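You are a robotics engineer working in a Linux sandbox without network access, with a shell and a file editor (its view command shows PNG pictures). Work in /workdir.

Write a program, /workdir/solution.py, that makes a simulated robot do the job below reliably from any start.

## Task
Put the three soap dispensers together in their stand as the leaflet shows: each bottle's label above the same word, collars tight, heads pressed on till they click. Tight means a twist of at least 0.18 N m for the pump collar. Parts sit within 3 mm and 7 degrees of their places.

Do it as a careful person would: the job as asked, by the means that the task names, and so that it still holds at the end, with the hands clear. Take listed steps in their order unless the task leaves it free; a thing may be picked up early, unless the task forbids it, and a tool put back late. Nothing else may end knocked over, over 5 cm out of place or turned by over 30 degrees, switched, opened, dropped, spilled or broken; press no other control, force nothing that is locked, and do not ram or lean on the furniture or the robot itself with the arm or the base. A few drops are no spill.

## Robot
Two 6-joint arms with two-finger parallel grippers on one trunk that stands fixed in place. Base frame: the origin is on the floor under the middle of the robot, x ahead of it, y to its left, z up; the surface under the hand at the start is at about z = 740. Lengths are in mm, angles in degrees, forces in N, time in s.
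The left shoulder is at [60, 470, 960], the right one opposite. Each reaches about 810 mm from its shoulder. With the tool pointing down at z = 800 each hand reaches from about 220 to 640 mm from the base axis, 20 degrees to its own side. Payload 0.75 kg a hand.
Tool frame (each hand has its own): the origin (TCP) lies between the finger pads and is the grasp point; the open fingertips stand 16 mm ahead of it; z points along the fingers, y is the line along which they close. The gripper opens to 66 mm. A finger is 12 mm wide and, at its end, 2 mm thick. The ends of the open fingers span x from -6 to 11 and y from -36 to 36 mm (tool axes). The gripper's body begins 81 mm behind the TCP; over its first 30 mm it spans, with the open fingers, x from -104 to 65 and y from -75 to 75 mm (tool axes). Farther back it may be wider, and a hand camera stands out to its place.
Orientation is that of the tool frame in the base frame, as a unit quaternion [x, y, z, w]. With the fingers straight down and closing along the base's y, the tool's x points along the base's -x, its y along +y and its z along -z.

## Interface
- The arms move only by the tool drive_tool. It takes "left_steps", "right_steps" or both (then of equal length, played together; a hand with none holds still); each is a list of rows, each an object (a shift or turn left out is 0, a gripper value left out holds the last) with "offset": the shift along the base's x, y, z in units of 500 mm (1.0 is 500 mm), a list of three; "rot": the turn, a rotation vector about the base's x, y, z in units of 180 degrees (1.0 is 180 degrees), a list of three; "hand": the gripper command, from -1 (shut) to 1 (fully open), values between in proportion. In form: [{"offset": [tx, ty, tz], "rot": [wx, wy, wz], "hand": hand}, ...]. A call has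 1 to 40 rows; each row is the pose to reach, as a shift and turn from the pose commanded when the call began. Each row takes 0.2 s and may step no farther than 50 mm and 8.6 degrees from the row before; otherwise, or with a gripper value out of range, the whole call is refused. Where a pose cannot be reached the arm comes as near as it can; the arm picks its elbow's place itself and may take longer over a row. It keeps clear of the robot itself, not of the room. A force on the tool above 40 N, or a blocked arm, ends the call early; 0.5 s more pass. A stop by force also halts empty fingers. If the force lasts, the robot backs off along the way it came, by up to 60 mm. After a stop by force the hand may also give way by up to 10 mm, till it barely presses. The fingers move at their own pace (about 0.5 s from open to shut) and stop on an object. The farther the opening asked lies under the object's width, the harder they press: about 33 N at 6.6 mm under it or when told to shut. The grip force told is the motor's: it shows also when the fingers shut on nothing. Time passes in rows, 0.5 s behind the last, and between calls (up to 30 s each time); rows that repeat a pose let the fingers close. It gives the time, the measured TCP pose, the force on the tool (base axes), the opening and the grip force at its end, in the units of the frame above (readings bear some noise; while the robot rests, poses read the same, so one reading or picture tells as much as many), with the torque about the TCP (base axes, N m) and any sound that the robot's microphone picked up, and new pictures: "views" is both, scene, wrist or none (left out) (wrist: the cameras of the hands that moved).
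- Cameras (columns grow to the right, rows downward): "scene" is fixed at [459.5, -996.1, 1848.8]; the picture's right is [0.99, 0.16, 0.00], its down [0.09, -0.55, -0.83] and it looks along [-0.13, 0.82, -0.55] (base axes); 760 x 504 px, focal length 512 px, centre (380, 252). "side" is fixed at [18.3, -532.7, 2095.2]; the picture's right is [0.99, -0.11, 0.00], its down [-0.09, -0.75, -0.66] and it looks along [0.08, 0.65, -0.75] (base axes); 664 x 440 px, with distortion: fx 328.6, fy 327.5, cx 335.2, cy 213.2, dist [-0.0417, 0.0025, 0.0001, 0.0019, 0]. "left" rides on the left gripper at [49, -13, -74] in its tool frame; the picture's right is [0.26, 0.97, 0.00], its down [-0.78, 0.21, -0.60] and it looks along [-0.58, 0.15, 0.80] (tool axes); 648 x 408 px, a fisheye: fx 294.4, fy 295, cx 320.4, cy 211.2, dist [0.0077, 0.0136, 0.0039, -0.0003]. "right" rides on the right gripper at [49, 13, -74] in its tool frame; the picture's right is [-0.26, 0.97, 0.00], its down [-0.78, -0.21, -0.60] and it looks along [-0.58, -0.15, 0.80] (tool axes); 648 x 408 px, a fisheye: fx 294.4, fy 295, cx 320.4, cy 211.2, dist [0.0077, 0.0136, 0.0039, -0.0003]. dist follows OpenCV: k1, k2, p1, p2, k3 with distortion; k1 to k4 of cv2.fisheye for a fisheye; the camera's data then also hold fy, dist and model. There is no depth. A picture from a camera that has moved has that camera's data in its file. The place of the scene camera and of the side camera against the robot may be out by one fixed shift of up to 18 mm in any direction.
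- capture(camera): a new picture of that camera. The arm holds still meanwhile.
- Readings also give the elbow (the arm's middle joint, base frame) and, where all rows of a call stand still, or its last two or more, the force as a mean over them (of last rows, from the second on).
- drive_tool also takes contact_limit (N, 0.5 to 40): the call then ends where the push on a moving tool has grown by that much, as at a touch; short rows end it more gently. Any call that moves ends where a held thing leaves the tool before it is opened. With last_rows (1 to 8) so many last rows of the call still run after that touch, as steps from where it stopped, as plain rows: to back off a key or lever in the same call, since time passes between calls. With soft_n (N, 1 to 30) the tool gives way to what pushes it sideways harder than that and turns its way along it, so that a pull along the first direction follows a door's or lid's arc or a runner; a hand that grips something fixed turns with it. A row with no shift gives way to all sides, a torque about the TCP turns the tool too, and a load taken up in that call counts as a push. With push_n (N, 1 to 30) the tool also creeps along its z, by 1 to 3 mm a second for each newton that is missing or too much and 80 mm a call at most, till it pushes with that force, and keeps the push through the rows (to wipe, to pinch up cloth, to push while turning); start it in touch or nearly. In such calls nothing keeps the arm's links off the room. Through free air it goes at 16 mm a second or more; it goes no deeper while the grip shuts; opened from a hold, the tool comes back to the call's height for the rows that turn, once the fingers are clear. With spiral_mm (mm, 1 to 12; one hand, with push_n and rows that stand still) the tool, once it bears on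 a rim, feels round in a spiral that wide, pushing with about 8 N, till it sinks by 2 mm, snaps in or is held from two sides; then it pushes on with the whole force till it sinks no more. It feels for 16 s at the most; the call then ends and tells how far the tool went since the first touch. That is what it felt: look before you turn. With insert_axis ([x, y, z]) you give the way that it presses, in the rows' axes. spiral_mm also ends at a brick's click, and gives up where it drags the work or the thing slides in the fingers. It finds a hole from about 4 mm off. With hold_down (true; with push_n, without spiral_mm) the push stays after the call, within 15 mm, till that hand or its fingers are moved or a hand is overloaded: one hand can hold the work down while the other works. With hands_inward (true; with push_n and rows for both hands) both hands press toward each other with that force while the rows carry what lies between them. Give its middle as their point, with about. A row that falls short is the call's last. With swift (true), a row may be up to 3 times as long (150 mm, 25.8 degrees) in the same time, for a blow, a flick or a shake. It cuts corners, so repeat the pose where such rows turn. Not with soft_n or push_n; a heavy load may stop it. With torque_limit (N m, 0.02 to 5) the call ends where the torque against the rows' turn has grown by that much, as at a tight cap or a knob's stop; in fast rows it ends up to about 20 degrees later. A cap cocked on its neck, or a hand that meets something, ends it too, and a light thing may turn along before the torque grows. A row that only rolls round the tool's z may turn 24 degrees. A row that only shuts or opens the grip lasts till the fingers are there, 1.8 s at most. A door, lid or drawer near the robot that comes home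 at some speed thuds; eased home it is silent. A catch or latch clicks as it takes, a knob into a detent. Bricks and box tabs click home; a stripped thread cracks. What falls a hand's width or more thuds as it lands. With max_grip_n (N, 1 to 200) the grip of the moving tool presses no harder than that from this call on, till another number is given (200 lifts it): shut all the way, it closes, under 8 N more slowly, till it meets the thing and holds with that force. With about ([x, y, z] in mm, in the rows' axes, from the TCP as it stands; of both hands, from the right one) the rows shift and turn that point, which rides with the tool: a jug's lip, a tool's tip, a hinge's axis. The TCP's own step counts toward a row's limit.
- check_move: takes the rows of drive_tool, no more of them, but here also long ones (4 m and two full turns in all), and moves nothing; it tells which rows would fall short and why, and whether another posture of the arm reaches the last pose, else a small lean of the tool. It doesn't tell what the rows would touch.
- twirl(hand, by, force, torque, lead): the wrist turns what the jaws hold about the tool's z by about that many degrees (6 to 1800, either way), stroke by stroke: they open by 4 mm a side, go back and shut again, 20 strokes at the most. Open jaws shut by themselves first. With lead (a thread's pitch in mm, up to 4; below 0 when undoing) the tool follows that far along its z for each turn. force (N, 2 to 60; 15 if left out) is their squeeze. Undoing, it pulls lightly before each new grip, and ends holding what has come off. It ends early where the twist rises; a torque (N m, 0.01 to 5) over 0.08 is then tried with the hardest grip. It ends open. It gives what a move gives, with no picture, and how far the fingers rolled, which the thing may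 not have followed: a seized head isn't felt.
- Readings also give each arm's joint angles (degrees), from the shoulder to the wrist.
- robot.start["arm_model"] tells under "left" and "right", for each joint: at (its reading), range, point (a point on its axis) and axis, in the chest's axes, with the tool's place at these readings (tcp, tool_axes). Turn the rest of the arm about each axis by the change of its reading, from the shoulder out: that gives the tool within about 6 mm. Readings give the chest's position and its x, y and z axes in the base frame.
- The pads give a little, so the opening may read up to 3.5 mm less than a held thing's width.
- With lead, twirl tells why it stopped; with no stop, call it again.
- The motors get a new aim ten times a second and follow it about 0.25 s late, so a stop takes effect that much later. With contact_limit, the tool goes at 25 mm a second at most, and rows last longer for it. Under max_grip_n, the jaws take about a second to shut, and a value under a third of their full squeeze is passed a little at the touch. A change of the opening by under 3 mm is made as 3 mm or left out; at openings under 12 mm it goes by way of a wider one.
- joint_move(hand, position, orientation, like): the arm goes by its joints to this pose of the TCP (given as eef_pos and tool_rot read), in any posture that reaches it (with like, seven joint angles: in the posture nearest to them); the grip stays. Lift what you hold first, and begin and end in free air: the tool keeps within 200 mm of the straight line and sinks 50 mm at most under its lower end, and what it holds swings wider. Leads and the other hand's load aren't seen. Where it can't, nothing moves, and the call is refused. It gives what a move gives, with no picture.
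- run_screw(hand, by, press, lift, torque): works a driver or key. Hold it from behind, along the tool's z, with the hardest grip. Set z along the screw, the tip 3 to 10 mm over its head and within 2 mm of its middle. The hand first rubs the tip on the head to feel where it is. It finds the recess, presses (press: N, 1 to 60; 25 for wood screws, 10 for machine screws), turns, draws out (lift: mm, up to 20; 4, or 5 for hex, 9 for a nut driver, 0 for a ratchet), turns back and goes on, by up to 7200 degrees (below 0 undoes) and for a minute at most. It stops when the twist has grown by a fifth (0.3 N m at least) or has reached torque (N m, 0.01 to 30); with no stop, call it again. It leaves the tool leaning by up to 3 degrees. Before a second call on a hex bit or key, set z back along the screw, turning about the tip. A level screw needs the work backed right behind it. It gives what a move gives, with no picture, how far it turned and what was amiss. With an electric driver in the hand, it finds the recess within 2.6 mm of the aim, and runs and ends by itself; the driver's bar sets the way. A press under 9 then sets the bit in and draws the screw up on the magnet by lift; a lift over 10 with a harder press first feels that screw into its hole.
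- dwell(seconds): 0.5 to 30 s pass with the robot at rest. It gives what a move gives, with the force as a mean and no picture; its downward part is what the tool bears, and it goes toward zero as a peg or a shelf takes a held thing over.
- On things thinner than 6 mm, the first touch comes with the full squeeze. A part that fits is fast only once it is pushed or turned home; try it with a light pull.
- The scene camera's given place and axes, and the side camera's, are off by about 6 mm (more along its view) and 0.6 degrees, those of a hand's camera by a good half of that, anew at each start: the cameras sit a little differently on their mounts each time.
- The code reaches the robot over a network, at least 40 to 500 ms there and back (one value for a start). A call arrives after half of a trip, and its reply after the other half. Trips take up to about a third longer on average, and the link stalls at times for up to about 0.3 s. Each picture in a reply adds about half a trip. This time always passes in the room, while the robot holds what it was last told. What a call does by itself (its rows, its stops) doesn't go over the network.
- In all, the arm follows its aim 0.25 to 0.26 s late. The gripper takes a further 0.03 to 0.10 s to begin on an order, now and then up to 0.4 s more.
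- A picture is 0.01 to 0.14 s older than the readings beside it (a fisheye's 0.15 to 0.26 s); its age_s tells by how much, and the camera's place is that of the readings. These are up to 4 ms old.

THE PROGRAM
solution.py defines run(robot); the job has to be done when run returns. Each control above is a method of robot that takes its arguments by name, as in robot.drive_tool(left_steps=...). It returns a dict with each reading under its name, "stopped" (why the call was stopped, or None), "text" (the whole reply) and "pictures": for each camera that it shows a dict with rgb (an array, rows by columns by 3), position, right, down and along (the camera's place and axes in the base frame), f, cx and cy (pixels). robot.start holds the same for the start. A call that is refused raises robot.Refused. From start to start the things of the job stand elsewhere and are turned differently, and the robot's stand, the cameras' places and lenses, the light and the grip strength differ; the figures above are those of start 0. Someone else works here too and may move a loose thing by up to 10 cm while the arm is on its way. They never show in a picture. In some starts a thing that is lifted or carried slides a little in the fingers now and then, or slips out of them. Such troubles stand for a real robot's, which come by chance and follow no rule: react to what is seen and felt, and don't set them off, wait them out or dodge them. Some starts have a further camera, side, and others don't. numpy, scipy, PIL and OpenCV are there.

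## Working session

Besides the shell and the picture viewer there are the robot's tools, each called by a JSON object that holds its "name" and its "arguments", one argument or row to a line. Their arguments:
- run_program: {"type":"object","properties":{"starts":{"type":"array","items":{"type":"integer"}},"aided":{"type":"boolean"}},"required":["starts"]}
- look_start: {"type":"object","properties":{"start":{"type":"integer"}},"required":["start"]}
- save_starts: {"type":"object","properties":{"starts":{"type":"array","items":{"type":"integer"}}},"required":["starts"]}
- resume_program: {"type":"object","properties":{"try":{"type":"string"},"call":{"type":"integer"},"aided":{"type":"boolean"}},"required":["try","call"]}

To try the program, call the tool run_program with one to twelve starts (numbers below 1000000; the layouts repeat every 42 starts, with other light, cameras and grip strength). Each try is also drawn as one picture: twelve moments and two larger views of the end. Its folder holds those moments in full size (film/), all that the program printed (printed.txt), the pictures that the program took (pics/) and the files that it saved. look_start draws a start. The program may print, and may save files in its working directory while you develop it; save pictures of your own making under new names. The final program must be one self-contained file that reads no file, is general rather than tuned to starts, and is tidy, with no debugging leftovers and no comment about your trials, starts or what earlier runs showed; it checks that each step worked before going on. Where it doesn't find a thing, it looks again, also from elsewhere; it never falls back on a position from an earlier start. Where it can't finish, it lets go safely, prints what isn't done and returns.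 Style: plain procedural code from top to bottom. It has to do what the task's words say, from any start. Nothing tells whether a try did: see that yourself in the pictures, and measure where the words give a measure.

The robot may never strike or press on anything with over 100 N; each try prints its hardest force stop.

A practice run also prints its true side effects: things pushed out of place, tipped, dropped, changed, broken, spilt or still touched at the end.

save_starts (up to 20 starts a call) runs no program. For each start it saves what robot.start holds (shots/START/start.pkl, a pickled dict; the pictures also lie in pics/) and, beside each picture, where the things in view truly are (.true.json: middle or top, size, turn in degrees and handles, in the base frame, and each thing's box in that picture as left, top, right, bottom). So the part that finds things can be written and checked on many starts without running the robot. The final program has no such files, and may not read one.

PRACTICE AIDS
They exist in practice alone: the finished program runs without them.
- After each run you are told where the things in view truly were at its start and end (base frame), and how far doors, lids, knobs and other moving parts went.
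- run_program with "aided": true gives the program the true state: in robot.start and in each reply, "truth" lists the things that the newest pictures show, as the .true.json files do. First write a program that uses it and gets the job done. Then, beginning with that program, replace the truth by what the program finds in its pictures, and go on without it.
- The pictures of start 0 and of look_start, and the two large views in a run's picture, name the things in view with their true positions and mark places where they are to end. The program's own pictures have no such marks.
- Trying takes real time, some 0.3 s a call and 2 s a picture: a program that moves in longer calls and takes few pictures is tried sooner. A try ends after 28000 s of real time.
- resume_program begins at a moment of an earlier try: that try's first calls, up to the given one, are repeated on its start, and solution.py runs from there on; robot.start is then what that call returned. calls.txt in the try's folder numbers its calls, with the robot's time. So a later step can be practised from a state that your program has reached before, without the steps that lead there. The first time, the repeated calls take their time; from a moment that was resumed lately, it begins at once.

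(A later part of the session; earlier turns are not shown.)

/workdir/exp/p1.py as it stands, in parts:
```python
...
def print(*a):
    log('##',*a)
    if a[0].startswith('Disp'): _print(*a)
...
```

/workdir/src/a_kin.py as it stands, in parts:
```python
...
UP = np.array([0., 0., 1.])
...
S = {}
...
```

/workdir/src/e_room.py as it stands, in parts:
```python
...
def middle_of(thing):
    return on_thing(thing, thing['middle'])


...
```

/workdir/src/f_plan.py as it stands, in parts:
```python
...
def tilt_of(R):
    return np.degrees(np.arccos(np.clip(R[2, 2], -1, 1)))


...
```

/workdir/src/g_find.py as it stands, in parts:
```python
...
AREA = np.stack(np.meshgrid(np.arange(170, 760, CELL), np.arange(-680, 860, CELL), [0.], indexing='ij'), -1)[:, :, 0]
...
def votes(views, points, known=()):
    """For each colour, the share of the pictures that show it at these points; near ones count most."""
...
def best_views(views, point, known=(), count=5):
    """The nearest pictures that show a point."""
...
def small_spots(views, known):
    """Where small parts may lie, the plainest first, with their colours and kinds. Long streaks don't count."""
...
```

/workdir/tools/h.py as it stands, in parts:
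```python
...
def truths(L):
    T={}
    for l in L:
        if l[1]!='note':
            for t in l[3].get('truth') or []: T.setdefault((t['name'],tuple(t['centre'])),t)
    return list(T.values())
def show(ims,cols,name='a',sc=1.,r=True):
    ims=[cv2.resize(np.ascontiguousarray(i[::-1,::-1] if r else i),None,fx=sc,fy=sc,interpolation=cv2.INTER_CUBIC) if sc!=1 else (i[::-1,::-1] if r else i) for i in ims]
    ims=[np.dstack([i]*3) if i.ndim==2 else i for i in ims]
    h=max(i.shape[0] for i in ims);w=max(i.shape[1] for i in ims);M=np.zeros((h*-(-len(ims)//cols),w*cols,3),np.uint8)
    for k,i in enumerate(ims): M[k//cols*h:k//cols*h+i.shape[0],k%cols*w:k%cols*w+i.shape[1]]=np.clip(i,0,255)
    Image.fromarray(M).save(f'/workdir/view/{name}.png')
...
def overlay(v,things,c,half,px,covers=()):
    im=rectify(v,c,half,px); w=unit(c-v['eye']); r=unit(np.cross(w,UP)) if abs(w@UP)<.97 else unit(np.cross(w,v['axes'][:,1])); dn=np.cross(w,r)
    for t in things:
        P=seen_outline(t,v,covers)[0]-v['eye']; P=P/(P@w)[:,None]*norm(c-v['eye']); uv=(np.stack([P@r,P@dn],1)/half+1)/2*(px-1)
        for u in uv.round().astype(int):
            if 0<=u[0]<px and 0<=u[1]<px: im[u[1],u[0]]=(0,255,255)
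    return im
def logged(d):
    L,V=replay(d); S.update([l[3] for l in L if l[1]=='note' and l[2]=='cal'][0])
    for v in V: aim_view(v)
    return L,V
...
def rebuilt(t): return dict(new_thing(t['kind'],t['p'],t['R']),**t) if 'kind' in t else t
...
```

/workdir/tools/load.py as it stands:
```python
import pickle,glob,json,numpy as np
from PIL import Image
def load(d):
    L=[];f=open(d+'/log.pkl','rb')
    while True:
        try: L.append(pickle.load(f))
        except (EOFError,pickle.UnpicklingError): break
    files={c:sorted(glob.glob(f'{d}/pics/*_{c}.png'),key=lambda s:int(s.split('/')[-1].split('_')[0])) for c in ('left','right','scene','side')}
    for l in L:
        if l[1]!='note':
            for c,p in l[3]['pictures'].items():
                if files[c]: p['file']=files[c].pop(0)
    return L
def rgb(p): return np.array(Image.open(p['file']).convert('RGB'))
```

```bash
cd /workdir && python - <<'E'
exec(open('/workdir/tools/h.py').read())
L=load('runs/017_start1073'); m=L[0][3]['arm_model']['left']; print(m['range'],m['at'])
for s in (1056,1059,1064): 
    m=load('runs/017_start%d'%s)[0][3]['arm_model']['right']; print(m['range'][1],m['point'][:2],m['point'][3])
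E
grep -A9 "^37 182s pose \[612" runs/017_start1059/dev.txt | cut -c1-160; grep "^3[89] \|^4[0-9] " runs/017_start1059/dev.txt | grep "pose\|looked\|searched" | head -20 | cut -c1-150
```

```text
[[-175.0, 175.0], [-104.0, 70.0], [0.0, 0.0], [2.0, 178.0], [-175.0, 175.0], [-105.0, 126.0], [-175.0, 175.0]] [60.65, 16.95, 0.0, 66.53, 0.07, 97.46, 60.37]
[-104.0, 70.0] [[60.0, -470.0, -48.0], [60.0, -470.0, 0.0]] [129.2, -385.2, 285.6]
[-104.0, 70.0] [[60.0, -470.0, -48.1], [60.0, -470.0, 0.0]] [137.0, -374.4, 280.1]
[-104.0, 70.0] [[60.0, -470.0, -48.1], [60.0, -470.0, 0.0]] [133.7, -379.0, 282.5]
37 182s pose [612.5   0. ] ['collar'] 2 collar [619.2  -5.2 750.3] yaw 0 tilt 0 merit 0.23 score 0.23
37 182s pose [ 615. -315.] ['collar'] 2 collar [ 609.9 -312.6  749.1] yaw 0 tilt 0 merit 0.13 score 0.13
37 182s pose [ 540. -335.] ['collar'] 2 collar [ 542.6 -341.2  750.7] yaw 0 tilt 0 merit 0.15 score 0.15
37 182s pose [ 495. -330.] ['collar'] 2 collar [ 497.  -324.1  749.7] yaw 0 tilt 0 merit 0.10 score 0.10
37 182s pose [257.5 -15. ] ['collar'] 2 collar [253.1 -17.1 750.6] yaw 0 tilt 0 merit 0.17 score 0.17
37 182s pose [ 430.  -467.5] ['collar'] 2 collar [ 425.5 -460.7  734.4] yaw 0 tilt 0 merit 0.22 score 0.22
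37 182s pose [ 270.  -197.5] ['collar'] 2 collar [ 258.6 -198.9  750.6] yaw 0 tilt 0 merit 0.20 score 0.20
37 182s pose [ 467.5 -467.5] ['collar'] 2 collar [ 474.8 -458.4  735.1] yaw 0 tilt 0 merit 0.20 score 0.20
37 182s pose [ 627.5 -115. ] ['collar'] 2 collar [ 625.2 -112.7  749.9] yaw 0 tilt 0 merit 0.35 score 0.35
37 182s pose [615.  162.5] ['collar'] 2 collar [619.4 164.8 750.8] yaw 0 tilt 0 merit 0.26 score 0.26
39 202s looked [ 272.5 -315.   758.1] [('right', 150), ('right', 151)]
39 202s pose [ 272.5 -315. ] ['collar'] 2 collar [ 276.7 -306.6  750.2] yaw 0 tilt 0 merit 0.21 score 0.21
39 202s pose [ 272.5 -315. ] ['collar'] 6 collar [ 283.3 -323.5  765.5] yaw 89 tilt 90 merit 0.37 score 0.37
41 218s looked [ 605.  -105.   758.1] [('right', 254), ('right', 253)]
41 218s pose [ 605. -105.] ['collar'] 2 collar [ 605.1 -106.   748.6] yaw 0 tilt 0 merit 0.21 score 0.21
41 218s pose [ 605. -105.] ['collar'] 6 collar [ 593.1 -105.   767.5] yaw -39 tilt 67 merit 0.42 score 0.46
41 218s searched 20 cpu 103
49 244s looked [502.25 112.65 768.04] [('left', 290)]
```

```bash
cd /workdir && grep -v "merit 0.[0-3]" runs/017_start1066/dev.txt | grep "collar" | grep -v "look_at\|inspect" | sed -n 4,22p | cut -c1-170; grep "head" runs/017_start1088/dev.txt | grep -v "merit 0.[0-3]" | grep "RELAY\|pose \[6\|##\|pick\|set_down" | tail -22 | cut -c1-175; cat > /tmp/t.py <<'E'
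exec(open('/workdir/tools/h.py').read())
ims=[]
for s,n,k in ((1066,341,'collar'),(1088,699,'head')):
    L,V=logged('runs/017_start%d'%s)
    sc=[l[3] for l in L if l[1]=='note' and l[2]=='scene' and l[0]<=n][-1]; t=max([rebuilt(t) for t in sc['things'] if t['kind']==k],key=lambda t:t['p'][0])
    u=[u for u in truths(L) if k in u['name'] and u['centre'][0]>630]; print([(x['centre'],x['tilt'],x['foot_top_z']) for x in u][-6:],t['p'],tilt_of(t['R']))
    ims+=[overlay(v,[t],middle_of(t),45,250) for v in best_views([v for v in V if v['n']<=n and v['n']>n-(40 if s==1066 else 20)],middle_of(t),[])]
show(ims,5,r=False)
E
python /tmp/t.py
```

```text
11 60s pose [ 350. -280.] ['collar', 'head', 'spring'] 2 head [ 349.7 -276.8  753.7] yaw -98 tilt 0 merit 0.87 score 0.71
11 60s pose [520.  362.5] ['collar', 'spring'] 2 collar [513.  358.1 754.9] yaw -37 tilt 0 merit 0.81 score 0.65
11 60s pose [425.   0.] ['collar', 'spring'] 2 spring [423.6  -2.  755.2] yaw -8 tilt 0 merit 0.65 score 0.51
11 60s pose [332.5  37.5] ['collar', 'spring'] 2 spring [330.2  39.3 753.5] yaw 0 tilt 0 merit 0.64 score 0.52
11 60s pose [417.5 -37.5] ['collar', 'spring'] 2 spring [417.6 -40.9 755.5] yaw 0 tilt 0 merit 0.68 score 0.55
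231 938s RELAY collar [ 634.3 -272.1  762.6] yaw 3 tilt 53 ('T', [430, 252], -15.0, 0, [752.0, 770.0]) s0.43 right cost 153 grip -150/-68 to [ 445. -146.  761.] lean 24 c
233 954s     pick collar d [ 0.2 -0.2  0.1] [-0.3  1.4 -0. ] s0.10/168 ('T', [430, 252], -15.0, 0, [752.0, 770.0])
233 954s ## Trying again, as the collar is no longer where it was.
240 1007s pose [ 640.  -172.5] ['collar'] 6 collar [ 637.2 -177.1  770.7] yaw 1 tilt 90 merit 0.40 score 0.40
246 1057s FIT collar [513.  358.1 754.9] yaw -37 tilt 0 ('T', [514, 362], -149.0, 0, [752.0, 770.0]) s0.65 pocket 1 left cost 22 grip 30/12 cpu 312
248 1080s     pick collar d [0.  0.2 0.2] [0. 0. 0.] s0.66/177 ('T', [514, 362], -149.0, 0, [752.0, 770.0])
257 1098s TIGHTEN collar [326.5 -51.7 870.4] yaw -88 tilt 0 ('T', [331, -49], 163.0, 0, [868.0, 886.0]) s0.64
259 1108s     tighten collar d [ 0.2  0.1 -0.7] [0. 0. 0.] s0.65/133 ('T', [331, -49], 163.0, 0, [868.0, 886.0])
287 1164s     tighten collar d [-0.6  0.1 -0.4] [0. 0. 0.] s0.68/123 ('T', [331, -49], 151.0, 0, [862.0, 880.0])
287 1164s FIT collar [427.7 248.5 755.2] yaw 5 tilt 0 ('T', [430, 252], -15.0, 0, [752.0, 770.0]) s0.70 pocket 0 left cost 0 grip -30/0 cpu 316
289 1173s     pick collar d [ 0.4  0.2 -0.3] [0. 0. 0.] s0.58/172 ('T', [430, 252], -15.0, 0, [752.0, 770.0])
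313 1263s pose [660.  322.5] ['collar'] 2 collar [665.  325.4 761.5] yaw -163 tilt 180 merit 0.64 score 0.55
313 1263s TIGHTEN collar [323.7  38.2 870.6] yaw -28 tilt 0 ('T', [328, 41], -49.0, 0, [868.0, 886.0]) s0.64
315 1276s     tighten collar d [-0.   0.1 -0.8] [0. 0. 0.] s0.64/128 ('T', [328, 41], -49.0, 0, [868.0, 886.0])
81 428s RELAY head [375.2 -56.7 754.2] yaw -117 tilt 0 ('T', [373, -65], -27.0, 0, [752.0, 773.0]) s0.68 right cost 0 grip 160/0 to [ 430. -393.  755.] lean 0 cpu 128
83 437s     pick head d [0.4 0.5 0.3] [ 0.   0.  -0.2] s0.60/208 ('T', [373, -65], -27.0, 0, [752.0, 773.0])
90 453s     set_down head d [-1.7  0.   0.1] [ 0.   0.  -0.2] s0.60/208 ('T', [420, -396], -60.0, 0, [752.0, 773.0])
521 1487s     pick head d [0.8 1.  0. ] [ 0.  0. -1.] s0.60/211 ('T', [420, -396], -60.0, 0, [752.0, 773.0])
536 1519s     pick head d [-0.4  0.1 -0.3] [0.  0.  0.1] s0.60/193 ('T', [420, -396], -60.0, 0, [752.0, 773.0])
561 1619s RELAY head [ 636.1 -162.4  755.9] yaw -91 tilt 85 ('T', [316, -136], -88.0, 0, [896.0, 918.0]) s0.50 right cost 133 grip 130/-105 to [ 456. -159.  767.] lean 90 cpu 
562 1652s     pick head d [ 1.  -2.8 -0.8] [0.9 0.7 7.9] s0.58/238 ('T', [316, -136], -88.0, 0, [896.0, 918.0])
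571 1664s ## Trying again, as the head did not come between the fingers.
696 2453s ## Dispenser 1: not done: head
[] [664.99 325.39 761.51] 180.0
[] [ 324.85 -137.31  899.39] 0.0
```

View /workdir/view/a.png

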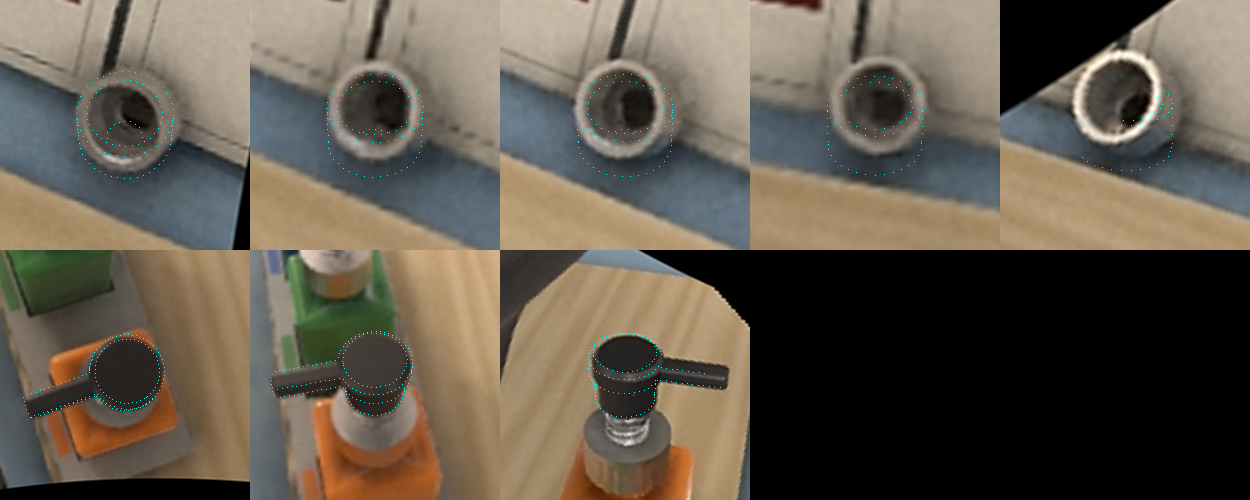

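```bash
cd /workdir && for d in runs/017*; do echo "${d: -4}: $(grep 'searched' $d/dev.txt | head -4 | awk '{printf "%s/%s n%s cpu%s; ",$1,$2,$4,$6}') looks $(grep -c looked $d/dev.txt)"; done; cat > /tmp/t.py <<'E'
exec(open('/workdir/tools/h.py').read())
ims=[]
for s in (1066,1088,1069):
    L,V=logged('runs/017_start%d'%s); n=[l[0] for l in L if l[1]=='note' and l[2]=='cal'][0]; V=[v for v in V if v['n']<=n]
    known=[rebuilt(t) for t in [l[3] for l in L if l[1]=='note' and l[2]=='scene'][0]['things'] if t['kind'] in('bottle','stand','rack','pump')]
    for z in (-5,7):
        v=votes(V,AREA+(S['board']['p'][2]+z)*UP,known)
        im=np.dstack([v['red']+v['grey']+.8*v['wood']+.3*v['brown'],v['grey']+.5*v['wood']+.3*v['table']+v['black'],v['grey']+v['table']*.8])*255
        im[~S['table']]*=.6
        ims.append(im[150:225,60:560][::-1,::-1])
    print(s,[(round(float(h),2),p[:2].round().tolist()) for h,p,_,k in small_spots(V,known)][:22])
show(ims,1,sc=2.4,r=False)
E
python /tmp/t.py
```

```text
1056: 11/60s n20 cpu61;  looks 5
1059: 14/98s n20 cpu73; 41/218s n20 cpu103; 373/1105s n20 cpu248; 391/1258s n19 cpu316;  looks 57
1064: 11/60s n20 cpu62; 54/228s n20 cpu75; 100/368s n20 cpu95;  looks 8
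1066: 28/237s n19 cpu132; 54/453s n20 cpu209; 246/1057s n19 cpu309; 313/1263s n20 cpu329;  looks 40
1069: 11/58s n20 cpu61; 143/462s n20 cpu108; 147/484s n20 cpu113; 151/505s n20 cpu118;  looks 13
1070: 11/62s n20 cpu62;  looks 7
1073: 11/60s n20 cpu66; 313/784s n20 cpu139; 317/808s n20 cpu145; 321/829s n20 cpu150;  looks 12
1075: 11/58s n20 cpu58; 227/649s n20 cpu121;  looks 8
1076: 19/143s n20 cpu86; 43/224s n20 cpu92; 361/1060s n19 cpu215; 407/1240s n20 cpu242;  looks 17
1077: 11/62s n20 cpu57; 426/1106s n20 cpu148;  looks 7
1084: 11/64s n20 cpu60; 30/159s n20 cpu68;  looks 7
1088: 28/188s n19 cpu87; 55/354s n19 cpu123; 128/622s n19 cpu152; 561/1619s n20 cpu251;  looks 58
1066 [(1.58, [612.0, 155.0]), (1.52, [418.0, 82.0]), (1.47, [380.0, 495.0]), (0.79, [425.0, -278.0]), (0.77, [395.0, -220.0]), (0.77, [430.0, 252.0]), (0.7, [350.0, -280.0]), (0.69, [520.0, 362.0]), (0.41, [425.0, 0.0]), (0.37, [332.0, 38.0]), (0.34, [418.0, -38.0]), (0.1, [628.0, 515.0]), (0.09, [282.0, 525.0]), (0.08, [295.0, -350.0]), (0.06, [635.0, -342.0]), (0.06, [500.0, 528.0]), (0.05, [365.0, -350.0]), (0.05, [458.0, 528.0]), (0.05, [630.0, 180.0]), (0.05, [435.0, 530.0])]
1088 [(1.45, [308.0, 32.0]), (1.39, [308.0, -65.0]), (1.29, [565.0, 325.0]), (0.76, [348.0, -360.0]), (0.76, [295.0, 130.0]), (0.73, [375.0, -58.0]), (0.69, [648.0, -162.0]), (0.67, [552.0, 195.0]), (0.59, [300.0, 292.0]), (0.52, [365.0, -8.0]), (0.46, [445.0, -118.0]), (0.31, [478.0, 248.0]), (0.15, [545.0, 420.0]), (0.11, [630.0, -362.0]), (0.1, [628.0, 192.0]), (0.09, [280.0, -455.0]), (0.09, [630.0, -295.0]), (0.09, [625.0, 118.0]), (0.08, [625.0, -88.0]), (0.08, [592.0, 420.0]), (0.08, [625.0, 405.0]), (0.07, [630.0, -445.0])]
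1069 [(1.37, [298.0, 68.0]), (1.36, [360.0, 235.0]), (1.27, [635.0, 112.0]), (0.73, [515.0, 220.0]), (0.72, [342.0, -382.0]), (0.71, [412.0, -88.0]), (0.68, [368.0, 132.0]), (0.66, [425.0, 198.0]), (0.5, [625.0, -58.0]), (0.36, [315.0, -200.0]), (0.35, [420.0, 98.0]), (0.31, [302.0, 232.0]), (0.16, [625.0, -442.0]), (0.11, [640.0, 128.0]), (0.1, [280.0, -442.0]), (0.1, [285.0, -458.0]), (0.09, [660.0, 108.0]), (0.09, [630.0, 68.0]), (0.08, [632.0, 88.0]), (0.08, [622.0, 48.0]), (0.08, [630.0, 400.0]), (0.06, [592.0, -460.0])]
```

View /workdir/view/a.png

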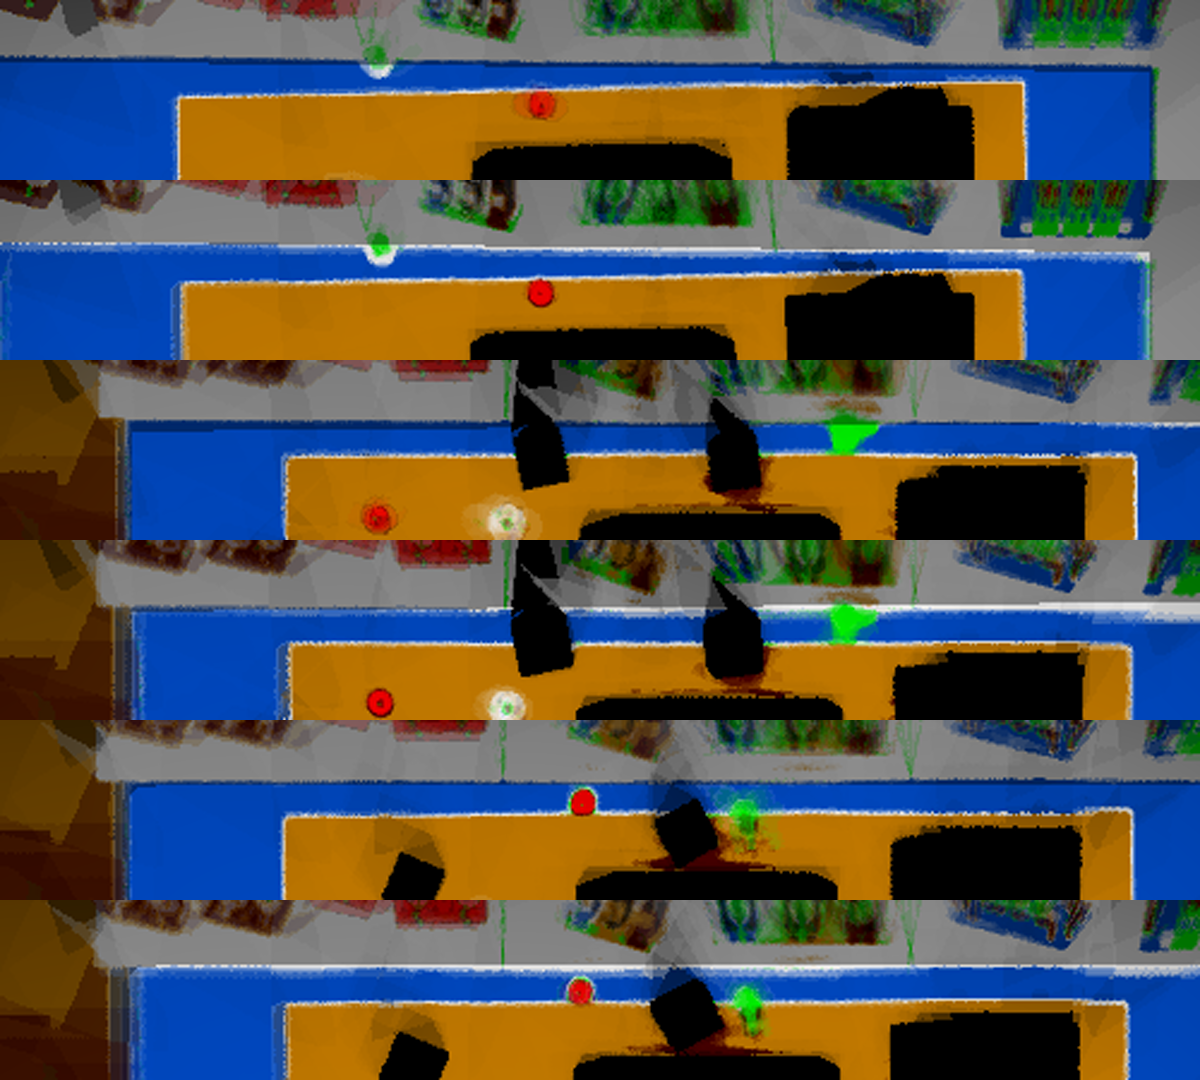

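```bash
cd /workdir; wc -l src/*.py; ls exp tools runs | head -120; cat src/a_kin.py src/b_motion.py
```

```text
  107 src/a_kin.py
  209 src/b_motion.py
  173 src/c_camera.py
  180 src/d_shapes.py
  155 src/e_room.py
  175 src/f_plan.py
  306 src/g_find.py
  169 src/h_search.py
  369 src/i_handle.py
  120 src/j_stand.py
   63 src/k_run.py
 2026 total
exp:
common.py
dev.py
e1.py
e2.py
e3.py
e4.py
e5.py
e6.py
p1.py

runs:
002_start1
005_start0
006_start0
007_start0
007_start2
007_start3
008_start0
008_start1
008_start17
008_start18
008_start21
008_start28
008_start3
008_start32
008_start36
008_start37
008_start4
008_start5
009_start44
009_start48
009_start49
009_start50
009_start52
009_start53
009_start57
009_start64
009_start66
009_start72
010_start12
010_start24
010_start39
010_start4
011_start108
011_start43
011_start46
011_start54
011_start74
011_start81
012_start108
012_start116
012_start150
012_start43
012_start74
012_start85
013_start123
013_start165
013_start192
013_start234
013_start276
013_start318
013_start88
013_start96
014_start850
014_start853
014_start855
014_start857
014_start869
014_start871
014_start872
014_start873
014_start875
014_start876
014_start880
014_start881
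015_start423
015_start424
015_start425
015_start428
015_start437
015_start438
015_start444
015_start449
015_start450
015_start452
015_start456
015_start457
016_start1013
016_start1014
016_start1020
016_start1023
016_start1030
016_start1047
017_start1056
017_start1059
017_start1064
017_start1066
017_start1069
017_start1070
017_start1073
017_start1075
017_start1076
017_start1077
017_start1084
017_start1088

tools:
an1.py
an2.py
anch.py
anom.py
base0.py
build.sh
cal008.pkl
cal1.py
cal2.py
cal3.py
calls.py
cam0.py
import itertools

import numpy as np
import cv2
from scipy import ndimage
from scipy.spatial.transform import Rotation

cv2.setNumThreads(1)

# ---------------------------------------------------------------- arm geometry

HANDS = ('left', 'right')
SIDE = {'left': -1, 'right': 1}
OTHER = {'left': 'right', 'right': 'left'}
UP = np.array([0., 0., 1.])
DOWN = np.diag([-1., 1., -1.])
JOINT_LOW = np.array([-120, -95, 24, -165, 14, -168.])
JOINT_HIGH = np.array([120, 67, 148, 165, 121, 168.])
WRIST_TO_TCP = 199.75
S = {}


class Trouble(Exception):
    pass


def unit(v):
    v = np.asarray(v, float)
    return v / (np.linalg.norm(v, axis=-1, keepdims=True) + 1e-12)


def norm(v):
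    return np.linalg.norm(v, axis=-1)


def wrap(angle):
    return (angle + 180) % 360 - 180


def rot_z(angle):
    c, s = np.cos(np.radians(angle)), np.sin(np.radians(angle))
    return np.array([[c, -s, 0], [s, c, 0], [0, 0, 1]])


def rot_y(angle):
    c, s = np.cos(np.radians(angle)), np.sin(np.radians(angle))
    return np.array([[c, 0, s], [0, 1, 0], [-s, 0, c]])


def rot(vector):
    return cv2.Rodrigues(np.radians(np.asarray(vector, float)))[0]


def rotvec(R):
    return Rotation.from_matrix(R).as_rotvec(degrees=True)


def heading(v):
    return np.degrees(np.arctan2(v[1], v[0]))


def tool_frame(yaw, tilt=0.):
    """Fingers down; the camera looks toward yaw and the fingers lean that way by tilt."""
    return rot_z(yaw) @ rot_y(-tilt) @ DOWN


def shoulder(hand):
    return np.array([60., -470. * SIDE[hand], 960.])


def links(hand, q):
    """Elbow, wrist, TCP and the frames that carry the six joint axes."""
    s = SIDE[hand]
    R1 = rot_z(s * q[0])
    elbow = shoulder(hand) + R1 @ rot_y(q[1]) @ [60., 0., 300.]
    R3 = R1 @ rot_y(q[1] + q[2])
    wrist = elbow + 300 * R3[:, 2]
    R4 = R3 @ rot_z(s * q[3])
    R6 = R4 @ rot_y(q[4]) @ rot_z(s * q[5])
    axes = np.array([s * UP, R1[:, 1], R1[:, 1], s * R3[:, 2], R4[:, 1], s * R6[:, 2]])
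    return elbow, wrist, wrist + WRIST_TO_TCP * R6[:, 2], R6, axes


def forward(hand, q):
    return links(hand, q)[2:4]


def jacobian(hand, q, point):
    """Shift of a point on the tool (mm) and turn of the tool (degrees) per degree of each joint."""
    elbow, wrist, _, _, axes = links(hand, q)
    pivots = np.array([shoulder(hand), shoulder(hand), elbow, wrist, wrist, wrist])
    return np.vstack([np.cross(axes, point - pivots).T * np.pi / 180, axes.T])


def inverse(hand, p, R):
    s = SIDE[hand]
    w = p - WRIST_TO_TCP * R[:, 2] - shoulder(hand)
    upper, crank = np.hypot(60, 300), np.degrees(np.arctan2(60, 300))
    c = (w @ w - upper ** 2 - 300 ** 2) / (600 * upper)
    if abs(c) > 1:
        return None
    bend = np.arccos(c)
    lean = np.degrees(np.arctan2(np.hypot(w[0], w[1]), w[2]) - np.arctan2(300 * np.sin(bend), upper + 300 * c))
    M = (rot_z(heading(w)) @ rot_y(lean + np.degrees(bend))).T @ R
    return np.array([s * heading(w), lean - crank, np.degrees(bend) + crank, s * heading(M[:, 2]),
                     np.degrees(np.arccos(np.clip(M[2, 2], -1, 1))), s * heading([-M[2, 0], M[2, 1]])])



# ---------------------------------------------------------------- moving the arms

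# Degrees that each joint gives under one N m.
GIVE = np.array([.18, .18, .16, .55, .55, .55])
TIP = np.array([3., 0., 16.])


def take(reply):
    """Keep a reply's readings and hand pictures."""
    S['reply'] = reply
    S['snaps'] += 'snap' in reply.get('text', '').partition('heard')[2]
    for hand in HANDS:
        R = Rotation.from_quat(reply[hand + '_tool_rot']).as_matrix()
        q = inverse(hand, np.array(reply[hand + '_eef_pos']), R)
        if q is not None:
            S['q'][hand] = q
        if hand in reply.get('pictures', {}):
            keep_view(hand, reply['pictures'][hand])
    return reply


def pose(hand):
    return forward(hand, S['q'][hand] + S['offset'][hand])


def place_of(hand, point=TIP):
    p, R = pose(hand)
    return p + R @ point


def opening(hand):
    return S['reply'][hand + '_opening']


def joints_for(hand, p, R, point=TIP, margin=0.):
    """Joint readings that bring a point of the tool to p, or None where the arm can't."""
    q = inverse(hand, p - R @ point, R)
    if q is None:
        return None
    q = q - S['offset'][hand]
    return q if np.all((q > JOINT_LOW + margin) & (q < JOINT_HIGH - margin)) else None


def sag_and_friction(hand, q):
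    """How far each joint's command has to lead it to bear the arm's weight, and how much more to move it."""
    arm, tool = (np.degrees(jacobian(hand, q, point)[2]) / 500 for point in links(hand, q)[1:3])
    sag = arm * [0, 1.15, .69, 0, 0, 0] + (tool - arm) * [0, 0, .22, 1.36, .53, 0]
    return sag, np.array([.12, max(.3, .95 * abs(arm[1]) - .1), .38, .1, .14, .15])


def guess_aim(hand):
    """Where the command lies isn't told. At first, and after a move that was cut short, it is taken from the readings."""
    S['aim'][hand] = S['q'][hand] + sag_and_friction(hand, S['q'][hand])[0]
    S['trims'][hand] = 0


def trim_aim(hand, goal):
    """What the tool missed a goal by in free air tells how its command differs from the one reckoned."""
    (p, R), (goal_p, goal_R), (aim_p, aim_R) = (forward(hand, q) for q in (S['q'][hand], goal, S['aim'][hand]))
    S['trims'][hand] = count = 1 if norm(p - goal_p) > 10 else min(S['trims'][hand] + 1, 8)
    aim = inverse(hand, aim_p + (p - goal_p) / count, aim_R @ rot(rotvec(goal_R.T @ R) / count))
    S['aim'][hand] = S['aim'][hand] if aim is None else aim


def play(aims, gaps, **options):
    """Send commanded postures as rows, with an opening for each row (None holds it)."""
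    for hand, postures in aims.items():
        p0, R0 = forward(hand, S['aim'][hand])
        options[hand + '_steps'] = rows = []
        for q, gap in zip(postures, gaps):
            p, R = forward(hand, q)
            rows.append({'offset': ((p - p0) / 500).tolist(), 'rot': (rotvec(R @ R0.T) / 180).tolist()})
            if gap is not None:
                rows[-1]['hand'] = float(np.clip(gap / 33 - 1, -1, 1))
    try:
        reply = take(S['robot'].drive_tool(**options))
    except S['robot'].Refused as why:
        for hand in aims:
            guess_aim(hand)
        raise Trouble('a move was refused: %s' % why)
    reply['whole'] = not reply['stopped'] and 'out of reach' not in reply['text']
    for hand, postures in aims.items():
        S['aim'][hand] = postures[-1]
        if not reply['whole']:
            guess_aim(hand)
    return reply


def unhindered(reply):
    if reply['stopped']:
        raise Trouble('a move ended early: %s' % reply['stopped'])


def drive(paths, gap=None, late=False, **options):
    """Play joint paths, leading each joint by its sag and friction. Late: the fingers move only at the end."""
    count = max(len(path) for path in paths.values())
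    aims = {}
    for hand, path in paths.items():
        last, aims[hand] = S['q'][hand], []
        sag = sag_and_friction(hand, last)[0]
        strain = S['aim'][hand] - last - sag
        for q in list(path) + [path[-1]] * (count - len(path)):
            sag, friction = sag_and_friction(hand, q)
            step = q - last
            most = np.minimum(12 * abs(step), 1.2) * (abs(step) > 1e-3)
            strain = strain + np.clip(friction * np.sign(step) - strain, -most, most)
            aims[hand].append(q + sag + strain)
            last = q
    return play(aims, [None if late else gap] * (count - 1) + [gap], **options)


def paced(hand, joints_at, speed):
    """Rows along a way (share 0 to 1) that start and end gently and keep within a row's limits."""
    for count in range(1, 39):
        share = np.arange(count + 1) / count
        share = share - .75 * np.sin(2 * np.pi * share) / (2 * np.pi)
        path = [joints_at(s) for s in share]
        if any(q is None for q in path):
            return None
        frames = [forward(hand, q) for q in path]
        if all(norm(a[0] - b[0]) < speed and norm(rotvec(a[1] @ b[1].T)) < 6.5 for a, b in zip(frames, frames[1:])):
            return path[1:]
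    return []


def swing_path(hand, goal, speed):
    """By the joints, but with the fingertips never under the lower end."""
    start = S['q'][hand]
    heights = [forward(hand, q)[0][2] for q in (start, goal)]

    def joints_at(share):
        q = start + share * (goal - start)
        p, R = forward(hand, q)
        level = inverse(hand, p + UP * max(0, np.interp(share, [0, 1], heights) - p[2]), R)
        return q if level is None else level
    return paced(hand, joints_at, speed)


def swing(goals, speed=38, **options):
    paths = {hand: swing_path(hand, q, speed) for hand, q in goals.items()}
    if not all(paths.values()):
        swing({hand: (S['q'][hand] + q) / 2 for hand, q in goals.items()}, speed)
        return swing(goals, speed, **options)
    return drive({hand: path + path[-1:] for hand, path in paths.items()}, **options)


def line_path(hand, p, R, point, speed):
    p0, R0 = place_of(hand, point), pose(hand)[1]
    turn = rotvec(R @ R0.T)
    return paced(hand, lambda s: joints_for(hand, p0 + s * (p - p0), rot(s * turn) @ R0, point, -6), speed)


def slide(hand, p, R, point=TIP, speed=25, **options):
    """A point of the tool goes straight to p."""
    path = line_path(hand, p, R, point, speed)
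    if not path:
        raise Trouble('the %s arm has no straight way there' % hand)
    return drive({hand: path + path[-1:]}, **options)


def settle(hand, p, R, point=TIP, across=.7, along=1.5, tries=5):
    """Small corrections. The shoulder sticks and jumps, so the other joints make them where they can."""
    for _ in range(tries):
        here, now = place_of(hand, point), pose(hand)[1]
        miss, turn = p - here, rotvec(R @ now.T)
        if norm(miss[:2]) < across and abs(miss[2]) < along and norm(turn) < 1.8:
            return True
        weight = np.array([2 / across, 2 / across, 2 / along, 1, 1, 1])
        J = jacobian(hand, S['q'][hand] + S['offset'][hand], here) * weight[:, None]
        wanted, best = np.r_[miss, turn] * weight, None
        for held, cost in (([], 4.), ([1], 1.), ([1, 2], 0.)):
            free = J.copy()
            free[:, held] = 0
            step = np.linalg.solve(free.T @ free + .05 * np.eye(6), free.T @ wanted)
            cost += norm(free @ step - wanted) ** 2
            if best is None or cost < best[0]:
                best = cost, step
        drive({hand: [S['q'][hand] + np.clip(best[1], -1.5, 1.5)] * 2})
    return norm((p - place_of(hand, point))[:2]) < across


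def hold_still(hand, gap=None, firm=1., **options):
    """Take the strain out of the arm, but for a share of what friction holds; then open or shut the fingers."""
    sag, friction = sag_and_friction(hand, S['q'][hand])
    start, rest = S['aim'][hand], S['q'][hand] + sag
    eased = rest + np.clip(start - rest, -firm * friction, firm * friction)
    strain = abs(eased - start).max()
    postures = [*np.linspace(start, eased, 2 + int(strain / 2))[1:]] + [eased] * (1 + (strain > .3))
    return play({hand: postures}, [None] * (len(postures) - 1) + [gap], **options)


def bear_down(hand, force, point, depth=0., **options):
    """Press a point of the tool straight down: each joint is led by as much as it gives under that force."""
    here, R = place_of(hand, point), pose(hand)[1]
    q = joints_for(hand, here - depth * UP, R, point, -20)
    torque = -force * np.degrees(jacobian(hand, q + S['offset'][hand], here)[2]) / 1000
    sag, friction = sag_and_friction(hand, q)
    goal = q + sag + GIVE * torque + friction * np.clip(torque, -1, 1)
    postures = np.linspace(S['aim'][hand], goal, 2 + int(force / 6))[1:]
    return play({hand: [*postures, goal]}, [None] * (len(postures) + 1), **options)


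def roll(hand, angle, step=22, **options):
    """Turn the last joint alone, clockwise as the tool looks."""
    start, count = S['aim'][hand], int(abs(angle) / step) + 1
    postures = np.linspace(start, start + [0, 0, 0, 0, 0, SIDE[hand] * angle], count + 1)[1:]
    return play({hand: postures}, [None] * count, **options)
```

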